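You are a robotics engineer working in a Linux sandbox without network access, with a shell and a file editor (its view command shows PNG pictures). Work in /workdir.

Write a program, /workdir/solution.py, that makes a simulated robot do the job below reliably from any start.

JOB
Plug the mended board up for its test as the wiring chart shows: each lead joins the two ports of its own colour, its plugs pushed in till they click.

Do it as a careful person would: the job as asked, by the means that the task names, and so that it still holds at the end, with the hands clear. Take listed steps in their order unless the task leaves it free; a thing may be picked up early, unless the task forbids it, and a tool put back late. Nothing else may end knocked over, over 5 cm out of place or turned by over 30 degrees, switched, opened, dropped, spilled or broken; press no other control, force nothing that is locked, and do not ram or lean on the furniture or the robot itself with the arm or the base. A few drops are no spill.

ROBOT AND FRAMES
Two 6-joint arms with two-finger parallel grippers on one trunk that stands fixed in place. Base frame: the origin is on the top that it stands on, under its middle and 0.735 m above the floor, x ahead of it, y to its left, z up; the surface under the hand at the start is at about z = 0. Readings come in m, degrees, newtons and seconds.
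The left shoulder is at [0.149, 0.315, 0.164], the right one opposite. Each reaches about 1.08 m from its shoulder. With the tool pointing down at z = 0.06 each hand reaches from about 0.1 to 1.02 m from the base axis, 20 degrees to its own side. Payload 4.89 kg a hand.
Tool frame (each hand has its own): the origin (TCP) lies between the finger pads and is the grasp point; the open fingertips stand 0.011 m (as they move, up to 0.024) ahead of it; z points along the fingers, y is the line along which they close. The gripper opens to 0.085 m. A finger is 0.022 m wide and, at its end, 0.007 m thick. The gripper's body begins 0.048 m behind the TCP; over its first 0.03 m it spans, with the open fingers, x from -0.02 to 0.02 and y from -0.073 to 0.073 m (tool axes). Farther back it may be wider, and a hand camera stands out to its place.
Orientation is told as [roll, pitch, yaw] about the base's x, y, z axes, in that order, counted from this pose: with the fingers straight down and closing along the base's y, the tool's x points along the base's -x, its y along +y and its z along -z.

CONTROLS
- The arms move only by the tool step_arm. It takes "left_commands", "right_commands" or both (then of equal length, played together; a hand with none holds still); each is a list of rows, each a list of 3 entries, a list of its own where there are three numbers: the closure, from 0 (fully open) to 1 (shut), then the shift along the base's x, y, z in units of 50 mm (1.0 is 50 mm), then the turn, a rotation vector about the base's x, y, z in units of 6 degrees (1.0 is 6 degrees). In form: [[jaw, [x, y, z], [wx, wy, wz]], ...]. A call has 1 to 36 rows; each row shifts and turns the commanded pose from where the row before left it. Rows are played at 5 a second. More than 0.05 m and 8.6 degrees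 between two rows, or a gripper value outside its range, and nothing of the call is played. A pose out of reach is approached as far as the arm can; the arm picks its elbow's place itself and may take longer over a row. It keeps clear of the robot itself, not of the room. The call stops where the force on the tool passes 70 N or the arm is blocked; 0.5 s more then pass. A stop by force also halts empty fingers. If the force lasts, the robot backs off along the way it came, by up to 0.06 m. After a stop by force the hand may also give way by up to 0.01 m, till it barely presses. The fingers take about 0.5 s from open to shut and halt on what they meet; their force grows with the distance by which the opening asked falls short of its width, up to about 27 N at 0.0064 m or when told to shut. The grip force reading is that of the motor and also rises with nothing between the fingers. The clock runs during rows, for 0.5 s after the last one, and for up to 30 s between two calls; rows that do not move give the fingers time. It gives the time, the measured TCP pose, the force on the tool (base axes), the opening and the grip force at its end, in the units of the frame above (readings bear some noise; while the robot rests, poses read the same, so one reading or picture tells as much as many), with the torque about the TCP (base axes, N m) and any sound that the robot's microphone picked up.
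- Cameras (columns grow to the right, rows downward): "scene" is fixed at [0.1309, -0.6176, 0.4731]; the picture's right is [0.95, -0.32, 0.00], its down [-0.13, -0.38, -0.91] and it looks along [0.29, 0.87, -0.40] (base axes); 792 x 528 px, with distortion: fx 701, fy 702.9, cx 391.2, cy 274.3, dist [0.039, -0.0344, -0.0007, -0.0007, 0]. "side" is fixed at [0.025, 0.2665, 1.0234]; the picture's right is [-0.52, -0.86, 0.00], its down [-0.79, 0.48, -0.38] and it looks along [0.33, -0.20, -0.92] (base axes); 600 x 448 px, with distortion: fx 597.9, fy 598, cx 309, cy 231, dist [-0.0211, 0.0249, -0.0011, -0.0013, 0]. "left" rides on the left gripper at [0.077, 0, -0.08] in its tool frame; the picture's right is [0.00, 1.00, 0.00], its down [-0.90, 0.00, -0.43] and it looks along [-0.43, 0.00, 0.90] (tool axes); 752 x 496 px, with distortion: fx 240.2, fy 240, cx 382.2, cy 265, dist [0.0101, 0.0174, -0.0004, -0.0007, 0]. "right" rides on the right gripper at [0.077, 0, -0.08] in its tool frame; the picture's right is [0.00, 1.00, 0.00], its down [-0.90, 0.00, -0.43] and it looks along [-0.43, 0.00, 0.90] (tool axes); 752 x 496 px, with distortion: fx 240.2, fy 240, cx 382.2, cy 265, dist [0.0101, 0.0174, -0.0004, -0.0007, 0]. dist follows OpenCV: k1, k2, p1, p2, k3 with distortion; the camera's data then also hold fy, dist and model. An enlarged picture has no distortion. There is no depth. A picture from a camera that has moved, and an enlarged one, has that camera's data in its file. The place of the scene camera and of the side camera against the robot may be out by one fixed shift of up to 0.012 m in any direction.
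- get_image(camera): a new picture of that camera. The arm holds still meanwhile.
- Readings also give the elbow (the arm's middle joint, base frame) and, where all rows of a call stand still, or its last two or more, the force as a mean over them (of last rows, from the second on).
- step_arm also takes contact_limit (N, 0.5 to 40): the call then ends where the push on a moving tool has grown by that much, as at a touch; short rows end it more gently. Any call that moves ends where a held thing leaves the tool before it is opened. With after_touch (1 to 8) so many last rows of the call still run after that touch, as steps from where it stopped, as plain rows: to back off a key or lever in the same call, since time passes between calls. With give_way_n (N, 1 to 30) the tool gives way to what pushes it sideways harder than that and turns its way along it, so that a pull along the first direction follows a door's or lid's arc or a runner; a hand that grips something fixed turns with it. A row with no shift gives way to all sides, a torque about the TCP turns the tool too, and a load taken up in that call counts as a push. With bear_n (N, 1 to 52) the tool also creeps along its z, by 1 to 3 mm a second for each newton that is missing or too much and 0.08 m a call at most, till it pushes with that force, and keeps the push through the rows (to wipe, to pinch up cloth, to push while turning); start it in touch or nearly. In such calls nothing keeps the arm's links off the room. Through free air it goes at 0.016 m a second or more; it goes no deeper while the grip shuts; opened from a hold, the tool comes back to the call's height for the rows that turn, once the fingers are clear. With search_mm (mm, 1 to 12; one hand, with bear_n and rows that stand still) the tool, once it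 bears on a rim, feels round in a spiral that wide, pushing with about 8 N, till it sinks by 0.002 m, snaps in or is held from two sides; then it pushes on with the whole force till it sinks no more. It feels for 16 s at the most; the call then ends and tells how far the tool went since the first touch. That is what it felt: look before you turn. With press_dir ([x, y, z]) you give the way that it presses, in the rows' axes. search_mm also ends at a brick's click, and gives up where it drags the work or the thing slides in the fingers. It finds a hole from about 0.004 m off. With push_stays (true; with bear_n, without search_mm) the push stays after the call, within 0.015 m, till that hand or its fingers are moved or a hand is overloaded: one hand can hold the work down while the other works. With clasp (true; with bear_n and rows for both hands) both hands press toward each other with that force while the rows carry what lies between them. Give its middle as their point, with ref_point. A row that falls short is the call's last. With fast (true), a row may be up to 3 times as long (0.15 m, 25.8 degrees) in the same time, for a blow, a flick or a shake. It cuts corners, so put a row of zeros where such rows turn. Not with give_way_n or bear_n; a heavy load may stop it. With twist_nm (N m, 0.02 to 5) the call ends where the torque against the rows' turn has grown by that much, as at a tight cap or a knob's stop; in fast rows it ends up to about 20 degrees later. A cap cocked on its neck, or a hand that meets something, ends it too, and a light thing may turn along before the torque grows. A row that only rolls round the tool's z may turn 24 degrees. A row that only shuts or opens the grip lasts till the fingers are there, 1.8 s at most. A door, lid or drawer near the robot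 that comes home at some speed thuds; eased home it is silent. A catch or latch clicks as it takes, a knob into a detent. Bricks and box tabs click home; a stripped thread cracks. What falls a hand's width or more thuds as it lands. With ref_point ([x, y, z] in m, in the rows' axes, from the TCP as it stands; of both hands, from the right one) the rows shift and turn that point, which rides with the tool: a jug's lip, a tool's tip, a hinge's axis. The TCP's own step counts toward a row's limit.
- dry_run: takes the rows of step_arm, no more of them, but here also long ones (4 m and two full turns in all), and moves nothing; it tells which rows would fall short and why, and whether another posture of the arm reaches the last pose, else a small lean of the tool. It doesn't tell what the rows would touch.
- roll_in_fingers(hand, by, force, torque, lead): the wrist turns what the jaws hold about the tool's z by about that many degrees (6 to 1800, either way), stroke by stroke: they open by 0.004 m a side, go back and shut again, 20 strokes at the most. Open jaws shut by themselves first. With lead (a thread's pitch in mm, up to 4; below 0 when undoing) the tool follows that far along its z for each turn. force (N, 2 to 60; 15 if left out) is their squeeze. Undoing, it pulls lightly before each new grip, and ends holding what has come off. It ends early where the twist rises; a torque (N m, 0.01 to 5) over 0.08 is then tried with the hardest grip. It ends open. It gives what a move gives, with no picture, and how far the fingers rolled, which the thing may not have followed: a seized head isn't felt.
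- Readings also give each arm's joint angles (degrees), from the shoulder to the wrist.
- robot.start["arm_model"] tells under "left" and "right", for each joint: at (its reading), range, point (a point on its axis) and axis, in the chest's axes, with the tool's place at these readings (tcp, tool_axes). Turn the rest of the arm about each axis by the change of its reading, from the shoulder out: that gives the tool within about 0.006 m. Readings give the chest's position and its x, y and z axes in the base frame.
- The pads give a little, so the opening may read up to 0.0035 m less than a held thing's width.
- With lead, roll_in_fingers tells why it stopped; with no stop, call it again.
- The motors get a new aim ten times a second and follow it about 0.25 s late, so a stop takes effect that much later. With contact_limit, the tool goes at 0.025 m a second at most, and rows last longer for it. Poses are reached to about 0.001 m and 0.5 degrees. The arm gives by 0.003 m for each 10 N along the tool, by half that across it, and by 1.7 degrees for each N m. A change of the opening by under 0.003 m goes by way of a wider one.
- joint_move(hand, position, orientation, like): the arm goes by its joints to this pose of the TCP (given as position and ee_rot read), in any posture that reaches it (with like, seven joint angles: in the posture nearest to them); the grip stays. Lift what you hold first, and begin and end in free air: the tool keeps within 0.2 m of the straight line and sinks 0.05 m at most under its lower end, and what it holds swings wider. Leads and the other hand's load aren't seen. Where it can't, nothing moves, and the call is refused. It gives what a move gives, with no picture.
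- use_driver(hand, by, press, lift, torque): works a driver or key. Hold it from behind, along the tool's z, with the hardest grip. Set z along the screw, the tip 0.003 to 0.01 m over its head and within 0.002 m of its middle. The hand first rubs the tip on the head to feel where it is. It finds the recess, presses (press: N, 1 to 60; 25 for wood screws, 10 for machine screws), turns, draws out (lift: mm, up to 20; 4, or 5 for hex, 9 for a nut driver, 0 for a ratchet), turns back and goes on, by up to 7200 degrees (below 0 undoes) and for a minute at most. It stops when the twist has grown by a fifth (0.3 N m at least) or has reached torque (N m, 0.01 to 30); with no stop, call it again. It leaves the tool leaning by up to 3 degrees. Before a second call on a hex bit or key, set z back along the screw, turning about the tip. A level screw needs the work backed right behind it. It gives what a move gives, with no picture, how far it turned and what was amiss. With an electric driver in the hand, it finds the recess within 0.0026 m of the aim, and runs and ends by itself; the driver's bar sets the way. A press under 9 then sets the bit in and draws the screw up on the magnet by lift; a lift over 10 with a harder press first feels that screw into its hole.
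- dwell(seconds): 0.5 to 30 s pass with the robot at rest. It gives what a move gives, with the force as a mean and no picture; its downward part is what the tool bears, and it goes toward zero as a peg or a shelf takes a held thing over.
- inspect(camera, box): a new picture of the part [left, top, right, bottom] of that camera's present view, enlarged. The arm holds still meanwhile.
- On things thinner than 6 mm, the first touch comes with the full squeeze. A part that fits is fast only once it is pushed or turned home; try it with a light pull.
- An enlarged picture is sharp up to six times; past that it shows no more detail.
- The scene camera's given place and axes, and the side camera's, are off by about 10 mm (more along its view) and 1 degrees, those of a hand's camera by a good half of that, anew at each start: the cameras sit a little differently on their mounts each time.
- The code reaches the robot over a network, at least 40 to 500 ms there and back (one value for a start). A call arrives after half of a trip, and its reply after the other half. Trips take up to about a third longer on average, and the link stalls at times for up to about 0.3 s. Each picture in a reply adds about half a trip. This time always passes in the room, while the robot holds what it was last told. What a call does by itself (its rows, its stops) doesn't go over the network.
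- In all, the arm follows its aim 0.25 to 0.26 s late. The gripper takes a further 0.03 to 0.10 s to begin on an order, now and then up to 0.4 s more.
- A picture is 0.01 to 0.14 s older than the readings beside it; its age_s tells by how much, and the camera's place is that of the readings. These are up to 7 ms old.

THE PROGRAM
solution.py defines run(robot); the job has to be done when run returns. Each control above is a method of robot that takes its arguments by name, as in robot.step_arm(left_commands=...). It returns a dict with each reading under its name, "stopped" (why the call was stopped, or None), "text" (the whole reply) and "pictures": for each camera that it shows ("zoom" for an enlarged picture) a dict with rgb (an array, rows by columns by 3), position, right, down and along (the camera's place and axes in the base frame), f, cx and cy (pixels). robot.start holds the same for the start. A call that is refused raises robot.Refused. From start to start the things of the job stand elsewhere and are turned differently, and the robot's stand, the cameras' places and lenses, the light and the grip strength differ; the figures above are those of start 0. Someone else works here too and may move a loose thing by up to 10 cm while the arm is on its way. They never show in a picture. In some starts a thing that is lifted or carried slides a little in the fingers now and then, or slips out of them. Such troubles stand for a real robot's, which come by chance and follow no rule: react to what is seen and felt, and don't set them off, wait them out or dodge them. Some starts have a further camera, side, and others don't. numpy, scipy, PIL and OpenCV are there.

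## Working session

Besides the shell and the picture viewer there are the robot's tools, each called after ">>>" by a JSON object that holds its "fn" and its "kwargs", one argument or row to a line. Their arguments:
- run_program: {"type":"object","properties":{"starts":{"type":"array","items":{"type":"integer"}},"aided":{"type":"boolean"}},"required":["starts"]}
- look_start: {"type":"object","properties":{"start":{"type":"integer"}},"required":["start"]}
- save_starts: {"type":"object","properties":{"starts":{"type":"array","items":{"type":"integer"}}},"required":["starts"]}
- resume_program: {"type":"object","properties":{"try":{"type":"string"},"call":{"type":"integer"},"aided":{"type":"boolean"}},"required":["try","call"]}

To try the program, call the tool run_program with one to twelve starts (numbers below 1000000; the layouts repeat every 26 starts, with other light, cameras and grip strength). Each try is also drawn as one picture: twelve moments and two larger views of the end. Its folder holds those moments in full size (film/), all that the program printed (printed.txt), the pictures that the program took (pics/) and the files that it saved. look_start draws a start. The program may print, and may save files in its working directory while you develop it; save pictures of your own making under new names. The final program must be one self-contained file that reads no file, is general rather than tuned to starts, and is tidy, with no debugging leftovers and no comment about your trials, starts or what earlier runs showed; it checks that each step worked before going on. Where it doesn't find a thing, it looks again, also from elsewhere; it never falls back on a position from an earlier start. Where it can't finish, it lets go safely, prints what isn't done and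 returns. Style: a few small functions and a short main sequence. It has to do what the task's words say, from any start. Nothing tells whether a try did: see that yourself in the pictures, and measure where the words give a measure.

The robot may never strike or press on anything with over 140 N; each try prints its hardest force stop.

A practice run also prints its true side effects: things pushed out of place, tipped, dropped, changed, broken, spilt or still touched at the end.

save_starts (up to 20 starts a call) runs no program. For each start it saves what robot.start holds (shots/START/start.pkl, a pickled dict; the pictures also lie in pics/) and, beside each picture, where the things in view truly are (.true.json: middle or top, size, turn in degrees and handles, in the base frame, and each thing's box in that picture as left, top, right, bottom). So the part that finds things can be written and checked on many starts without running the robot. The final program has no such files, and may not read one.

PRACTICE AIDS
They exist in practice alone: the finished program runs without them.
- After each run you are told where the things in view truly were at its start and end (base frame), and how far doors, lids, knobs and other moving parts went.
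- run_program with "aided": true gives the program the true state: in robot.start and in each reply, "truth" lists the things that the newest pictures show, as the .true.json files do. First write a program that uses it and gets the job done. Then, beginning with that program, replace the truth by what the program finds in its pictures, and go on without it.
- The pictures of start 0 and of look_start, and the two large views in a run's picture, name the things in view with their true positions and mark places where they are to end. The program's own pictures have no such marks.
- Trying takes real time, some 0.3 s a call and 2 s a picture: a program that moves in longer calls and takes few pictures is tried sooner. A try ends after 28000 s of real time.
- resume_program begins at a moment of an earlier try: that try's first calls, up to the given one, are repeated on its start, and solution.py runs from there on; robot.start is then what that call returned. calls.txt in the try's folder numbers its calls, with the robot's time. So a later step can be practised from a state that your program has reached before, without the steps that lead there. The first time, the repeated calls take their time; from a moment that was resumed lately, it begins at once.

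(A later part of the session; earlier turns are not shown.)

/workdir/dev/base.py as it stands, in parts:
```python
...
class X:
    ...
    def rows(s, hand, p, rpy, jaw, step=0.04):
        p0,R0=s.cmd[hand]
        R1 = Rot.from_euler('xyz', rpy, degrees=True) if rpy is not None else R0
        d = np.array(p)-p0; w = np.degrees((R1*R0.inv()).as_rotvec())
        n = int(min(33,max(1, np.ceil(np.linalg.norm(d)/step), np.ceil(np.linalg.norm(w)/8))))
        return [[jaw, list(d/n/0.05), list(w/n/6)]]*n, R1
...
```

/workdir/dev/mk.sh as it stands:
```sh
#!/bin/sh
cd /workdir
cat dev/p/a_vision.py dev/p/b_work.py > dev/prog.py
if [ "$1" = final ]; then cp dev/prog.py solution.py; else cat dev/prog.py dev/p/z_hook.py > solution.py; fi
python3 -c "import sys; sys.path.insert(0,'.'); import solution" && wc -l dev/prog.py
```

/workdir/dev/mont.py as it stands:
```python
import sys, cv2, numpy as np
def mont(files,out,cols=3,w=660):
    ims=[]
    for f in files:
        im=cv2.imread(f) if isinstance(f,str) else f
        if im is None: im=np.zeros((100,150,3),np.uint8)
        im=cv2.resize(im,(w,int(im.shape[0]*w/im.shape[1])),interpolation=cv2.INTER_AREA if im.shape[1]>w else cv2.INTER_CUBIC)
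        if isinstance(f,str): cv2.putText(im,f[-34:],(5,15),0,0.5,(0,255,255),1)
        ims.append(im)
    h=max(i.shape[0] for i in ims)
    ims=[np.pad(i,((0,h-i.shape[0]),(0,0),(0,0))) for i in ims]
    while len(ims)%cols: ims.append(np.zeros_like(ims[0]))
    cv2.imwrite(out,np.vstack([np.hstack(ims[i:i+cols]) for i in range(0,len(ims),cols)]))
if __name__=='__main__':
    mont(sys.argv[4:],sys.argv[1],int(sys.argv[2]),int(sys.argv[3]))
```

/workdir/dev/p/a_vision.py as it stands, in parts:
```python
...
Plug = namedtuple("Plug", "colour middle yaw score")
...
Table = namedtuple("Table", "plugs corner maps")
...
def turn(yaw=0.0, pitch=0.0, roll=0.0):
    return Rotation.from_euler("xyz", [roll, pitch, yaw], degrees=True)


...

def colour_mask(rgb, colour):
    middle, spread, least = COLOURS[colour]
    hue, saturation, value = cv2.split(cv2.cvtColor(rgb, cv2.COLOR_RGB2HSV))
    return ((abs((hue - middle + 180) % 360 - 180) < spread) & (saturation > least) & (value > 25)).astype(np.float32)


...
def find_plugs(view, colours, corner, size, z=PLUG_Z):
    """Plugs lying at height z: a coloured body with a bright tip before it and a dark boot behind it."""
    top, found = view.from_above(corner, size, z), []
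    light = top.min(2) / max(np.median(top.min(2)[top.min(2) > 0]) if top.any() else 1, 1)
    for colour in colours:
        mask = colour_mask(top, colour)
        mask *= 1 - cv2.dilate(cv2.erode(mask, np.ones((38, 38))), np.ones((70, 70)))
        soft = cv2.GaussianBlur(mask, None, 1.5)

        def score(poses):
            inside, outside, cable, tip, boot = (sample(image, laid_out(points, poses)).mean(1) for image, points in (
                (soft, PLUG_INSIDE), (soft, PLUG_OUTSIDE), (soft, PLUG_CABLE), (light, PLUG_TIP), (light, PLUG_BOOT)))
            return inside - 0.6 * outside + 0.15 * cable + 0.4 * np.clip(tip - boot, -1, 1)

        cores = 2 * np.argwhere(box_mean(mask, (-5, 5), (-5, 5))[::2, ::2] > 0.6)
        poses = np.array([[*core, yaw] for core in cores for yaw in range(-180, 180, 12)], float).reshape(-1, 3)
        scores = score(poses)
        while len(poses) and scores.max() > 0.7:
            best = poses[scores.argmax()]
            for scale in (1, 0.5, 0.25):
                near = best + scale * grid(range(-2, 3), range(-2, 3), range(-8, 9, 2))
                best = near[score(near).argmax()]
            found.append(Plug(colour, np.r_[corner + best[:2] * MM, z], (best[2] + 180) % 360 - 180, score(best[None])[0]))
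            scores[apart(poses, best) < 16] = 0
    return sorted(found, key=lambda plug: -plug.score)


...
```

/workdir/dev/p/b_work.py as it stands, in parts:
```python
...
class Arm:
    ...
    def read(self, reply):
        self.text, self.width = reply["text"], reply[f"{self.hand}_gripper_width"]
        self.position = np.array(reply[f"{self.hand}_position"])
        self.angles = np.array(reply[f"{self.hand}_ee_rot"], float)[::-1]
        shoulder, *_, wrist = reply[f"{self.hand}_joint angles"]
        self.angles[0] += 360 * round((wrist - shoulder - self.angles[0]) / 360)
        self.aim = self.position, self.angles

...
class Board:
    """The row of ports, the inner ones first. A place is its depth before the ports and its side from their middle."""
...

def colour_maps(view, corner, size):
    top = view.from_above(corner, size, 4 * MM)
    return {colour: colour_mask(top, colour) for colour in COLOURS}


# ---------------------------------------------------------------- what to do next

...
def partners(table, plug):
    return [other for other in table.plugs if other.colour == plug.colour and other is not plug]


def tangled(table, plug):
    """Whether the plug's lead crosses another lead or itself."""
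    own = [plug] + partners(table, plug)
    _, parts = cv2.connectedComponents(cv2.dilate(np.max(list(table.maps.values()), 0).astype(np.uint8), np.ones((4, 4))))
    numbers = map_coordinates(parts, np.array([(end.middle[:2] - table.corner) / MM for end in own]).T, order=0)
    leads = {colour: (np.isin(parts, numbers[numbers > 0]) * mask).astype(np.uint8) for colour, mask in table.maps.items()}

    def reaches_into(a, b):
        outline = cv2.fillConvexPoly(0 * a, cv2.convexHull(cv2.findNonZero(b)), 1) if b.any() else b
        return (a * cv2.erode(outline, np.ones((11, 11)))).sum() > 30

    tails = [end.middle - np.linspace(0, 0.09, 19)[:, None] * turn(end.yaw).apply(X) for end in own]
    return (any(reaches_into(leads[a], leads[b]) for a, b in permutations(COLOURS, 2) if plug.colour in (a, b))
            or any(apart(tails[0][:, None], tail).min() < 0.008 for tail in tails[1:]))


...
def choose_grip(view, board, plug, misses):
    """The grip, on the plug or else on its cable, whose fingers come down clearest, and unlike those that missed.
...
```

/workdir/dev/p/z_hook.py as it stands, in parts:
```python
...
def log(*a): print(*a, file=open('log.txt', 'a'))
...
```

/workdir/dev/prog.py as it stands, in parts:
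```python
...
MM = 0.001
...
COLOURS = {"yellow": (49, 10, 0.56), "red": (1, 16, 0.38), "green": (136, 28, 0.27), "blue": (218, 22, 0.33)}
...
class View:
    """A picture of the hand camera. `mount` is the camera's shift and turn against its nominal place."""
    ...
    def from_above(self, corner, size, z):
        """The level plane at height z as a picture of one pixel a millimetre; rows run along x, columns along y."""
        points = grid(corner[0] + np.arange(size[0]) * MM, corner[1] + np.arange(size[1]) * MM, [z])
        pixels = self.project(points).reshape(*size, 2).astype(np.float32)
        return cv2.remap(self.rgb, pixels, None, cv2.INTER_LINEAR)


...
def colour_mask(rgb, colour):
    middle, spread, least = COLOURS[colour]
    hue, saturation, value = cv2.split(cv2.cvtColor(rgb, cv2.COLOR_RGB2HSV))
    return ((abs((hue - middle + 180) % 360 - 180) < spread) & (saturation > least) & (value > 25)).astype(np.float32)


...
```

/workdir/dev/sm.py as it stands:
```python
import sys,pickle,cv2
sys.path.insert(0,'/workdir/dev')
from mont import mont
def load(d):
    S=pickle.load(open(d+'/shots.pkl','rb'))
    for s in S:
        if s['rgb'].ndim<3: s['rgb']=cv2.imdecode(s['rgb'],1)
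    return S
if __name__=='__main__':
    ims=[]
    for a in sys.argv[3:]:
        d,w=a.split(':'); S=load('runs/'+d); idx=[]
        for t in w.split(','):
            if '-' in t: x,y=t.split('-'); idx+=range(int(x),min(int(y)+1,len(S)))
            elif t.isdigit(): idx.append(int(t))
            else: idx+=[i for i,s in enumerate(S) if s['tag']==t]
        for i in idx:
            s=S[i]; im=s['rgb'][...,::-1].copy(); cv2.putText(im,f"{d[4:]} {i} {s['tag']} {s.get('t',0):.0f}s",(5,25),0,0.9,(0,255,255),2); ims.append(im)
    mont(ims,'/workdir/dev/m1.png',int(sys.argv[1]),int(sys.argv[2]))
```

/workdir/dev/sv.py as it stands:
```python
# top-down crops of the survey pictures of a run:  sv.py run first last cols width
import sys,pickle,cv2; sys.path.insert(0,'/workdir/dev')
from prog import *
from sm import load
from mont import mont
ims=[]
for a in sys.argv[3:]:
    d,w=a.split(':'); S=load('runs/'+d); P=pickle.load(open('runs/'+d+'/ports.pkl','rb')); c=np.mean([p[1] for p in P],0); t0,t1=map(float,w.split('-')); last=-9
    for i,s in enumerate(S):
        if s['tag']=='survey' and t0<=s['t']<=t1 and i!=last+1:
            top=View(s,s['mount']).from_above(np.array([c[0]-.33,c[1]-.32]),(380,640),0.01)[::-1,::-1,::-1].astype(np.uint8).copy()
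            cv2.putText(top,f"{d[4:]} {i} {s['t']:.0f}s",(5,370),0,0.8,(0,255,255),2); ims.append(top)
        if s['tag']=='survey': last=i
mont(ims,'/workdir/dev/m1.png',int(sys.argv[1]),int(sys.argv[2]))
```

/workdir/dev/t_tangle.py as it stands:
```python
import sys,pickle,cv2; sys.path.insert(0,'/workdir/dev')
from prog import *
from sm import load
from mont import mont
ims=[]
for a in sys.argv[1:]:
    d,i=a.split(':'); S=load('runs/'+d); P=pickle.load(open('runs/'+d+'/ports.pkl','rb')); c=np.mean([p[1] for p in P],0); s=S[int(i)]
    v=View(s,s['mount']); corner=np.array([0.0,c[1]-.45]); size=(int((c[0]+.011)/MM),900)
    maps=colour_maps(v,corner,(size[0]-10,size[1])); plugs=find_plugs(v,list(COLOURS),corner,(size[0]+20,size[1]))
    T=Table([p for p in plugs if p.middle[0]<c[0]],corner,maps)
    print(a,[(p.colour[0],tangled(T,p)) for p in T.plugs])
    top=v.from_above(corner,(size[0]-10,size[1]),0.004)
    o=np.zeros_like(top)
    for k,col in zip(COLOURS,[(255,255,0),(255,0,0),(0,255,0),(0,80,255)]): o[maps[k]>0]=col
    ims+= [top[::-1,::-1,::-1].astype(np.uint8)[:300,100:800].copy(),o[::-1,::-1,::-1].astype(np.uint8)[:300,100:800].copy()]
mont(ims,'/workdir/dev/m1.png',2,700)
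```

View /workdir/dev/m1.png

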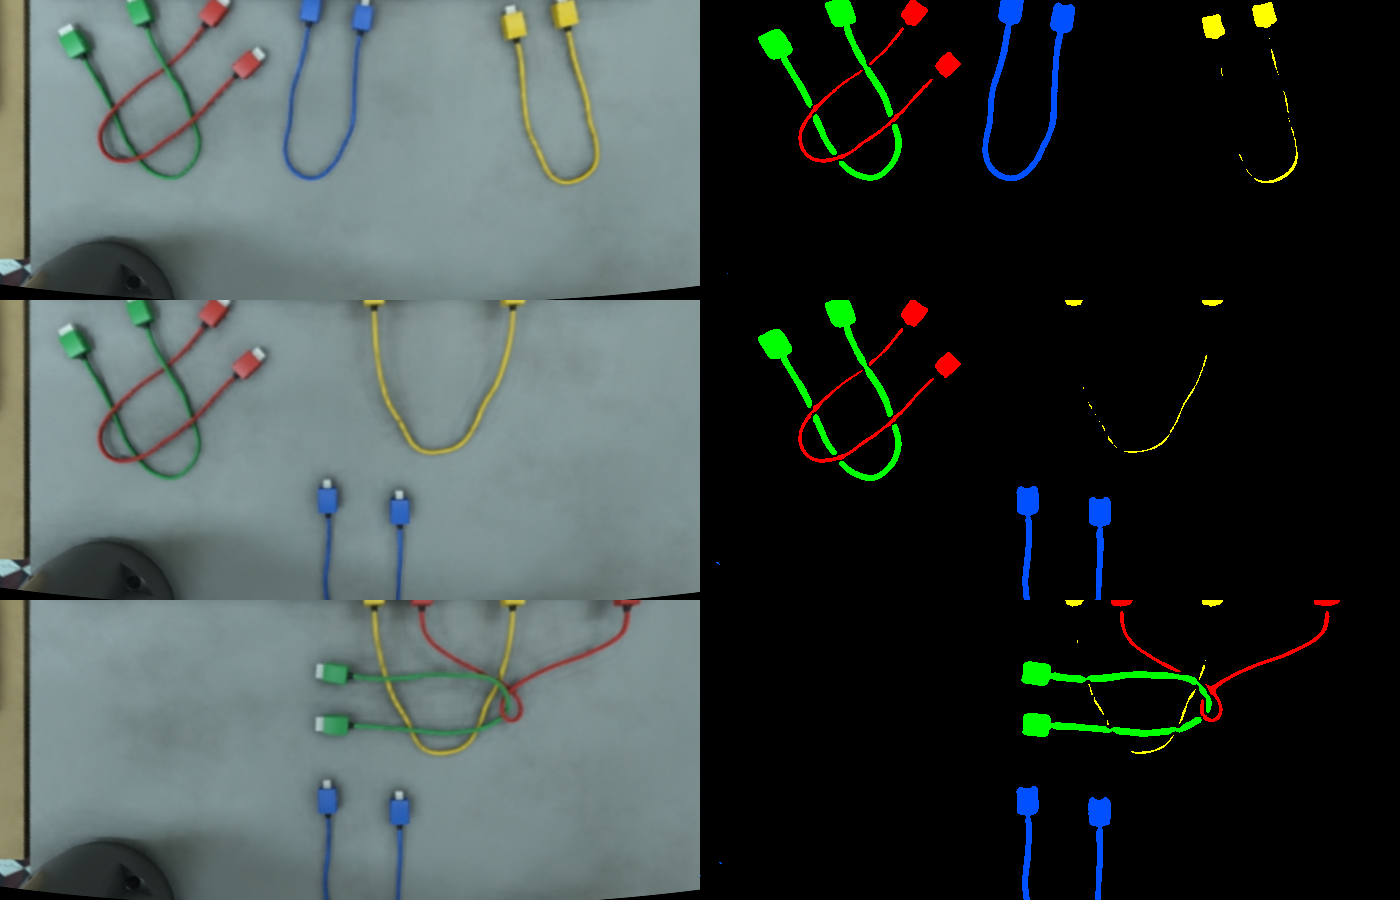

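```bash
cd /workdir && cat > dev/firsts.py <<'EOF'
# caches the first survey picture of every logged start
import sys,pickle,glob,os; sys.path.insert(0,'/workdir/dev')
import numpy as np
from sm import load
out={}
for d in sorted(glob.glob('runs/0*_start*')):
    k=int(d.split('start')[1])
    if not os.path.exists(d+'/ports.pkl') or not os.path.exists(d+'/shots.pkl'): continue
    try: S=pickle.load(open(d+'/shots.pkl','rb'))
    except Exception: continue
    sv=[s for s in S if s.get('tag')=='survey']
    if not sv or sv[0].get('t',0)>70 or k in out: continue
    out[k]=(d,sv[0],pickle.load(open(d+'/ports.pkl','rb')))
pickle.dump(out,open('/tmp/firsts.pkl','wb')); print(len(out),sorted(out))
EOF
python3 dev/firsts.py; cat > dev/t_cast.py <<'EOF'
import sys,pickle,cv2; sys.path.insert(0,'/workdir/dev')
from prog import *
F=pickle.load(open('/tmp/firsts.pkl','rb'))
for k,(d,s,P) in sorted(F.items()):
    s=dict(s); s['rgb']=cv2.imdecode(s['rgb'],1) if s['rgb'].ndim<3 else s['rgb']
    c=np.mean([p[1] for p in P],0); v=View(s,s['mount']); corner=np.array([0.0,c[1]-.45]); size=(int((c[0]+.011)/MM)-10,900)
    top=v.from_above(corner,size,.004); m=np.median(top[top.min(2)>0],0)
    a=[int(colour_mask(top,col)[100:,150:750].sum()) for col in COLOURS]
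    b=[int(colour_mask(top*(m.mean()/m).astype(np.float32),col)[100:,150:750].sum()) for col in COLOURS]
    print(k,m.round(),(m/m.mean()).round(2),a,b)
EOF
python3 dev/t_cast.py
```

```text
67 [0, 1, 2, 3, 4, 5, 6, 7, 8, 9, 10, 11, 12, 13, 14, 15, 16, 19, 20, 23, 24, 25, 26, 27, 28, 29, 31, 32, 33, 34, 35, 36, 37, 38, 39, 40, 41, 42, 43, 44, 45, 46, 47, 48, 49, 50, 51, 55, 56, 59, 63, 64, 66, 73, 77, 104, 105, 106, 107, 108, 109, 110, 111, 112, 113, 114, 115]
0 [126. 125. 115.] [1.03 1.02 0.94] [2724, 2618, 2593, 2727] [2490, 2398, 2633, 2985]
1 [120. 129. 124.] [0.96 1.04 1.  ] [1215, 2177, 3148, 2973] [1293, 2307, 2843, 2829]
2 [133. 135. 126.] [1.02 1.03 0.96] [2399, 2411, 2688, 2505] [2219, 2253, 2639, 2676]
3 [127. 128. 119.] [1.02 1.03 0.96] [1860, 2416, 2844, 2491] [1656, 2249, 2791, 2693]
4 [122. 124. 117.] [1.01 1.03 0.97] [2319, 2552, 2829, 2628] [2174, 2474, 2768, 2757]
5 [115. 118. 116.] [0.99 1.02 1.  ] [2225, 2181, 2868, 2863] [2260, 2226, 2751, 2827]
6 [108. 105.  98.] [1.04 1.02 0.94] [2412, 2732, 2638, 2524] [2022, 2422, 2740, 2946]
7 [111. 114. 105.] [1.01 1.04 0.96] [2234, 2554, 3124, 2630] [2099, 2425, 3000, 2805]
8 [138. 141. 134.] [1.   1.02 0.97] [2031, 2369, 2673, 2620] [1930, 2267, 2600, 2740]
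9 [145. 147. 142.] [1.   1.02 0.98] [2321, 2404, 2779, 2746] [2272, 2372, 2706, 2799]
10 [105. 111. 105.] [0.98 1.04 0.98] [2113, 2277, 3120, 2792] [2110, 2297, 2910, 2801]
11 [111. 117. 111.] [0.98 1.03 0.98] [1895, 2354, 3089, 2917] [1895, 2385, 2884, 2922]
12 [124. 122. 112.] [1.04 1.02 0.94] [2660, 2750, 2634, 2540] [2296, 2402, 2741, 2929]
13 [129. 136. 130.] [0.98 1.03 0.99] [2331, 2464, 3058, 2723] [2343, 2496, 2879, 2705]
14 [138. 139. 137.] [1.   1.01 0.99] [2399, 2437, 2997, 2823] [2382, 2430, 2981, 2841]
15 [127. 129. 122.] [1.01 1.03 0.97] [2280, 2532, 2795, 2669] [2158, 2441, 2720, 2795]
16 [138. 144. 135.] [0.99 1.04 0.97] [1953, 2231, 3010, 2615] [1838, 2193, 2813, 2701]
19 [120. 127. 120.] [0.98 1.04 0.98] [2334, 2360, 3093, 2825] [2344, 2413, 2864, 2796]
20 [103. 109. 105.] [0.98 1.03 0.99] [1717, 2305, 2919, 2974] [1745, 2417, 2682, 2931]
23 [122. 122. 113.] [1.02 1.02 0.95] [2640, 2567, 2375, 2589] [2455, 2420, 2377, 2792]
24 [126. 132. 126.] [0.98 1.03 0.99] [2004, 2327, 2987, 2789] [2017, 2358, 2772, 2778]
25 [118. 124. 120.] [0.98 1.02 1.  ] [2351, 2343, 2795, 2764] [2389, 2409, 2600, 2706]
26 [108. 112. 109.] [0.98 1.02 0.99] [2284, 2307, 2751, 3043] [2302, 2343, 2608, 3024]
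27 [106. 112. 105.] [0.99 1.04 0.97] [1221, 2379, 3094, 2772] [1198, 2345, 2902, 2816]
28 [127. 133. 131.] [0.97 1.02 1.01] [2325, 2270, 2914, 2816] [2385, 2336, 2766, 2725]
29 [117. 118. 111.] [1.01 1.03 0.96] [1956, 2437, 2936, 2591] [1805, 2313, 2870, 2755]
31 [120. 123. 117.] [1.   1.02 0.98] [2336, 2284, 2831, 2714] [2262, 2251, 2753, 2777]
32 [108. 115. 110.] [0.98 1.03 0.99] [2295, 2425, 3150, 2980] [2359, 2482, 2920, 2928]
33 [163. 170. 168.] [0.98 1.02 1.01] [1995, 2319, 3093, 2861] [2101, 2403, 2945, 2769]
34 [126. 130. 119.] [1.01 1.04 0.95] [2000, 2381, 2616, 2554] [1758, 2185, 2495, 2779]
35 [127. 130. 122.] [1.01 1.03 0.96] [2492, 2526, 3007, 2655] [2375, 2430, 2924, 2783]
36 [140. 142. 131.] [1.02 1.03 0.95] [2094, 2417, 2909, 2457] [1840, 2180, 2826, 2708]
37 [104. 114. 107.] [0.96 1.05 0.99] [1868, 2294, 3212, 2983] [1922, 2396, 2833, 2886]
38 [118. 122. 118.] [0.99 1.02 0.99] [2380, 2430, 2943, 2950] [2375, 2437, 2825, 2959]
39 [134. 137. 129.] [1.   1.03 0.97] [2046, 2416, 2910, 2569] [1914, 2293, 2781, 2697]
40 [131. 136. 128.] [0.99 1.03 0.97] [2376, 2408, 3099, 2825] [2324, 2382, 2942, 2897]
41 [142. 155. 157.] [0.94 1.03 1.04] [1353, 1849, 3080, 3289] [1867, 2223, 2620, 2848]
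42 [115. 120. 114.] [0.99 1.03 0.98] [2251, 2272, 3050, 2765] [2222, 2295, 2891, 2795]
43 [138. 137. 122.] [1.04 1.03 0.92] [2685, 2783, 2811, 2426] [2287, 2495, 2815, 2743]
44 [115. 111.  99.] [1.06 1.02 0.91] [2568, 2876, 2633, 2291] [2217, 2405, 2674, 2741]
45 [120. 124. 121.] [0.99 1.02 0.99] [2236, 2311, 3004, 2833] [2259, 2374, 2871, 2799]
46 [150. 147. 145.] [1.02 1.   0.99] [1736, 2416, 2638, 2681] [1657, 2321, 2735, 2783]
47 [105. 113. 109.] [0.96 1.04 1.  ] [1476, 2278, 3014, 2988] [1549, 2409, 2652, 2872]
48 [122. 127. 126.] [0.98 1.01 1.01] [2067, 2232, 2263, 2973] [2200, 2333, 2148, 2860]
49 [128. 126. 116.] [1.04 1.02 0.94] [2760, 2618, 2296, 2519] [2489, 2396, 2334, 2818]
50 [133. 130. 118.] [1.05 1.03 0.93] [2765, 2734, 2727, 2371] [2392, 2432, 2754, 2758]
51 [126. 133. 129.] [0.97 1.03 1.  ] [2247, 2319, 2785, 2785] [2314, 2411, 2507, 2699]
55 [137. 141. 133.] [1.   1.03 0.97] [1337, 2201, 2753, 2511] [1154, 2090, 2600, 2648]
56 [176. 168. 149.] [1.07 1.02 0.9 ] [2619, 2918, 2633, 2136] [1896, 2382, 2710, 2699]
59 [131. 131. 125.] [1.01 1.02 0.97] [2463, 2515, 3030, 2686] [2359, 2434, 3011, 2807]
63 [150. 150. 137.] [1.03 1.03 0.94] [2053, 2566, 2840, 2526] [1894, 2367, 2822, 2787]
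64 [119. 129. 128.] [0.95 1.03 1.02] [2067, 2159, 3150, 3188] [2269, 2401, 2793, 2947]
66 [122. 128. 121.] [0.99 1.04 0.98] [2396, 2405, 3167, 2865] [2378, 2400, 2975, 2888]
73 [112. 120. 116.] [0.96 1.03 1.  ] [1591, 2318, 3004, 2938] [1658, 2423, 2717, 2823]
77 [100. 104. 100.] [0.99 1.03 0.99] [2394, 2421, 2794, 2813] [2401, 2461, 2606, 2803]
104 [108. 114. 107.] [0.98 1.04 0.98] [2233, 2348, 2832, 3051] [2226, 2370, 2614, 3056]
105 [134. 136. 131.] [1.   1.02 0.98] [1159, 2323, 2978, 2572] [1122, 2251, 2913, 2658]
106 [133. 140. 141.] [0.96 1.02 1.02] [1829, 2003, 2917, 2936] [2019, 2186, 2667, 2717]
107 [113. 118. 111.] [0.99 1.03 0.98] [1569, 2208, 2998, 2740] [1516, 2195, 2756, 2787]
108 [132. 148. 148.] [0.92 1.04 1.04] [1202, 1870, 3321, 3184] [1847, 2319, 2782, 2712]
109 [142. 153. 149.] [0.96 1.03 1.  ] [2057, 2089, 2949, 2893] [2210, 2210, 2716, 2755]
110 [114. 117. 114.] [0.99 1.02 0.99] [2214, 2463, 2932, 2866] [2214, 2480, 2818, 2866]
111 [144. 143. 131.] [1.04 1.02 0.94] [2440, 2649, 2881, 2494] [2183, 2373, 2914, 2789]
112 [119. 127. 121.] [0.98 1.04 0.99] [1912, 2234, 2762, 2837] [1950, 2287, 2545, 2803]
113 [128. 133. 126.] [0.99 1.03 0.98] [2354, 2435, 2991, 2755] [2303, 2411, 2815, 2795]
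114 [ 98. 104.  98.] [0.98 1.03 0.98] [2216, 2276, 3138, 2870] [2210, 2307, 2879, 2872]
115 [131. 139. 139.] [0.96 1.02 1.02] [1751, 2156, 3037, 3022] [1857, 2329, 2799, 2815]
```

```bash
cd /workdir && python3 - <<'EOF'
p='dev/p/a_vision.py'
s=open(p).read()
s=s.replace('''def colour_mask(rgb, colour):
    middle, spread, least = COLOURS[colour]
    hue, saturation, value = cv2.split(cv2.cvtColor(rgb, cv2.COLOR_RGB2HSV))
    return ((abs((hue - middle + 180) % 360 - 180) < spread) & (saturation > least) & (value > 25)).astype(np.float32)
''','''def colour_mask(rgb, colour, enough=1.0):
    """Where the picture has this colour; a saturation of `enough` will do even if the colour's least is higher."""
    middle, spread, least = COLOURS[colour]
    hue, saturation, value = cv2.split(cv2.cvtColor(rgb, cv2.COLOR_RGB2HSV))
    return np.float32((abs((hue - middle + 180) % 360 - 180) < spread) & (saturation > min(least, enough)) & (value > 25))


def without_large_areas(mask):
    return mask * (1 - cv2.dilate(cv2.erode(mask, np.ones((38, 38))), np.ones((70, 70))))


def colour_maps(view, corner, size):
    """A map of each lead's colour on the table, whose grey serves to take the colour cast out."""
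    top = view.from_above(corner, size, 4 * MM)
    grey = np.median(top[top.min(2) > 0], 0) if top.min(2).any() else np.ones(3, np.float32)
    return {colour: without_large_areas(colour_mask(top * grey.mean() / grey, colour, 0.32)) for colour in COLOURS}
''')
s=s.replace('''        mask = colour_mask(top, colour)
        mask *= 1 - cv2.dilate(cv2.erode(mask, np.ones((38, 38))), np.ones((70, 70)))
''','''        mask = without_large_areas(colour_mask(top, colour))
''')
open(p,'w').write(s)
p='dev/p/b_work.py'
s=open(p).read()
s=s.replace('''def colour_maps(view, corner, size):
    top = view.from_above(corner, size, 4 * MM)
    return {colour: colour_mask(top, colour) for colour in COLOURS}


''','')
s=s.replace('''    own = [plug] + partners(table, plug)
    _, parts = cv2.connectedComponents(cv2.dilate(np.max(list(table.maps.values()), 0).astype(np.uint8), np.ones((4, 4))))
    numbers = map_coordinates(parts, np.array([(end.middle[:2] - table.corner) / MM for end in own]).T, order=0)
    leads = {colour: (np.isin(parts, numbers[numbers > 0]) * mask).astype(np.uint8) for colour, mask in table.maps.items()}
''','''    tails = np.array([end.middle - np.linspace(0, 0.09, 19)[:, None] * turn(end.yaw).apply(X)
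                      for end in [plug] + partners(table, plug)])
    _, parts = cv2.connectedComponents(cv2.dilate(np.uint8(sum(table.maps.values())), np.ones((4, 4))))
    numbers = map_coordinates(parts, (tails[:, :7, :2] - table.corner).T / MM, order=0)
    leads = {colour: np.uint8(np.isin(parts, numbers[numbers > 0]) * mask) for colour, mask in table.maps.items()}
''')
s=s.replace('''    tails = [end.middle - np.linspace(0, 0.09, 19)[:, None] * turn(end.yaw).apply(X) for end in own]
''','')
open(p,'w').write(s)
EOF
dev/mk.sh; cp dev/prog.py /tmp/new.py; cat dev/p/a_vision_v5.py dev/p/b_work_v5.py > /tmp/old.py
cat > dev/t_cast2.py <<'EOF'
import sys,pickle,cv2; sys.path[:0]=['/workdir/dev','/tmp']
import numpy as np, old, prog as new
from mont import mont
F=pickle.load(open('/tmp/firsts.pkl','rb')); ims=[]; show=list(map(int,sys.argv[1:])); rows={}
for k,(d,s,P) in sorted(F.items(),key=lambda t:(t[0]%26,t[0])):
    s=dict(s); s['rgb']=cv2.imdecode(s['rgb'],1) if s['rgb'].ndim<3 else s['rgb']
    c=np.mean([p[1] for p in P],0); corner=np.array([0.0,c[1]-.45]); size=(int((c[0]+.011)/.001),900); r=[]
    v=new.View(s,s['mount']); pl=[p for p in new.find_plugs(v,list(new.COLOURS),corner,(size[0]+20,900)) if p.middle[0]<c[0]]
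    pl=sum([[p for p in pl if p.colour==col][:2] for col in new.COLOURS],[])
    for M in (old,new):
        maps=M.colour_maps(v,corner,(size[0]-10,900)); T=M.Table(pl,corner,maps)
        r.append(''.join(col[0] for col in M.COLOURS if any(M.tangled(T,p) for p in pl if p.colour==col)) or '-')
    rows.setdefault(k%26,[]).append(f"{k}:{r[0]}>{r[1]}")
    if k in show:
        o=np.zeros((size[0]-10,900,3))
        for kk,col in zip(new.COLOURS,[(255,255,0),(255,0,0),(0,255,0),(0,80,255)]): o[maps[kk]>0]=col
        o=o[::-1,::-1,::-1].astype(np.uint8).copy(); cv2.putText(o,str(k),(5,30),0,1,(255,255,255),2); ims.append(o[:370])
for l,r in rows.items(): print(l,*r)
mont(ims,'/workdir/dev/m1.png',3,520)
EOF
python3 dev/t_cast2.py 108 105 56 44 41 27 1 55 115
```

```text
824 dev/prog.py
0 0:->- 26:->- 104:->-
1 1:->- 27:->- 105:->-
2 2:->- 28:->- 106:->-
3 3:->- 29:->- 55:->- 107:->-
4 4:rg>rg 56:rg>rg 108:rg>rg
5 5:->- 31:->- 109:->-
6 6:->- 32:->- 110:->-
7 7:->- 33:->- 59:->- 111:->-
8 8:->- 34:->- 112:->-
9 9:->- 35:->- 113:->-
10 10:->- 36:->- 114:->-
11 11:->- 37:->- 63:->- 115:->-
12 12:->- 38:->- 64:->-
13 13:->- 39:->-
14 14:yb>yb 40:yb>yb 66:yb>yb
15 15:->- 41:->-
16 16:rg>rg 42:rg>rg
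17 43:->-
18 44:->-
19 19:rb>rb 45:->-
20 20:yrgb>yrgb 46:yrgb>yrgb
21 47:->- 73:->-
22 48:->-
23 23:->- 49:->-
24 24:->- 50:->-
25 25:rb>rb 51:rb>rb 77:rb>rb
```

View /workdir/dev/m1.png

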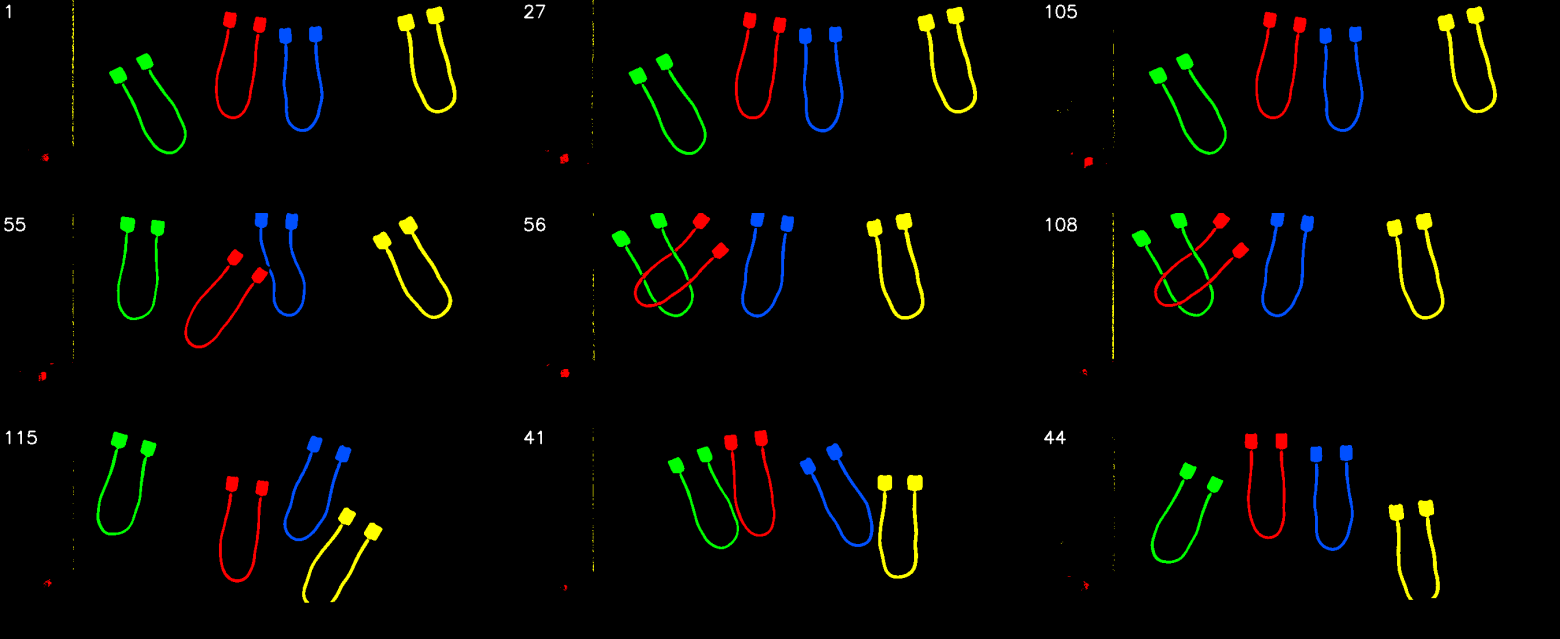

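```bash
cd /workdir && cat > dev/t_grip2.py <<'EOF'
import sys,pickle,cv2,glob,re; sys.path[:0]=['/workdir/dev','/tmp']
import numpy as np, old, prog as new
from sm import load
n=0
for d in sorted(glob.glob('runs/030*')+glob.glob('runs/029*')):
    S=load(d); P=pickle.load(open(d+'/ports.pkl','rb')); L=open(d+'/log.txt').read()
    P=sorted(P,key=lambda p:p[1][1]); labels=np.array([p[1]+[.021,0,0] for p in P]); B=new.Board([p[0] for p in P],labels)
    for m in re.finditer(r'shot (\d+) take\nchoose_grip t=\S+ (\w)\((\S+?),(\S+?),(\S+?)\|',L):
        s=S[int(m[1])]; v=new.View(s,s['mount']); col=[c for c in new.COLOURS if c[0]==m[2]][0]
        p=new.Plug(col,np.array([float(m[3]),float(m[4]),.006]),float(m[5]),1)
        a,b=old.choose_grip(v,B,p,[]),new.choose_grip(v,B,p,[]); n+=1
        if tuple(a)!=tuple(b): print(d[5:],m[1],col,tuple(a)[:4],tuple(b)[:4])
print(n)
EOF
python3 dev/t_grip2.py; python3 dev/t_tangle.py 030_start108:17; python3 dev/sv.py 5 330 030_start111:0-720; grep "^next_step\|^hoist\|^lay_down" runs/030_start111/log.txt | cut -c1-120 | head -16
```

```text
030_start108 40 red (-5, -3, 0, 27) (-3, -3, 4, 27)
248
030_start108:17 [('r', True), ('r', True), ('b', True), ('b', True), ('g', True), ('g', True), ('g', True), ('g', True), ('b', True), ('b', True)]
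next_step t=42.8 b(0.368,0.062,-18|1.28) -> None [0.2s]
lay_down t=65.5 [0.1693 0.1002 0.006 ] [0.0s]
next_step t=68.2 b(0.288,0.038,10|1.27) -> None [0.1s]
hoist t=96.2 True [ 0.1193 -0.1298  0.006 ] [0.1693 0.0502 0.006 ] [0.0s]
lay_down t=105.3 [0.1693 0.0502 0.006 ] [0.0s]
next_step t=108.6 y(0.267,0.019,12|1.26) -> [0.3782 0.1483 0.0325] [0.0s]
hoist t=136.3 True [ 0.3093 -0.0998  0.006 ] [0.3382 0.1483 0.006 ] [0.0s]
next_step t=162.6 y(0.324,-0.072,-60|1.28) -> [0.3782 0.0203 0.0325] [0.0s]
next_step t=202.1 r(0.274,0.250,22|1.32) -> None [0.1s]
lay_down t=224.2 [0.3092 0.2702 0.006 ] [0.0s]
next_step t=236.9 r(0.297,0.203,-2|1.30) -> [0.3782 0.1043 0.0325] [0.0s]
next_step t=273.2 r(0.312,0.265,47|1.32) -> [ 0.3784 -0.0847  0.0325] [0.0s]
next_step t=314.6 g(0.333,0.451,28|1.22) -> None [0.1s]
lay_down t=337.0 [0.3492 0.4602 0.006 ] [0.0s]
next_step t=349.6 g(0.358,0.406,10|1.25) -> [0.3783 0.1923 0.0325] [0.0s]
next_step t=387.5 g(0.321,0.390,58|1.30) -> [0.3782 0.3201 0.0325] [0.0s]
```

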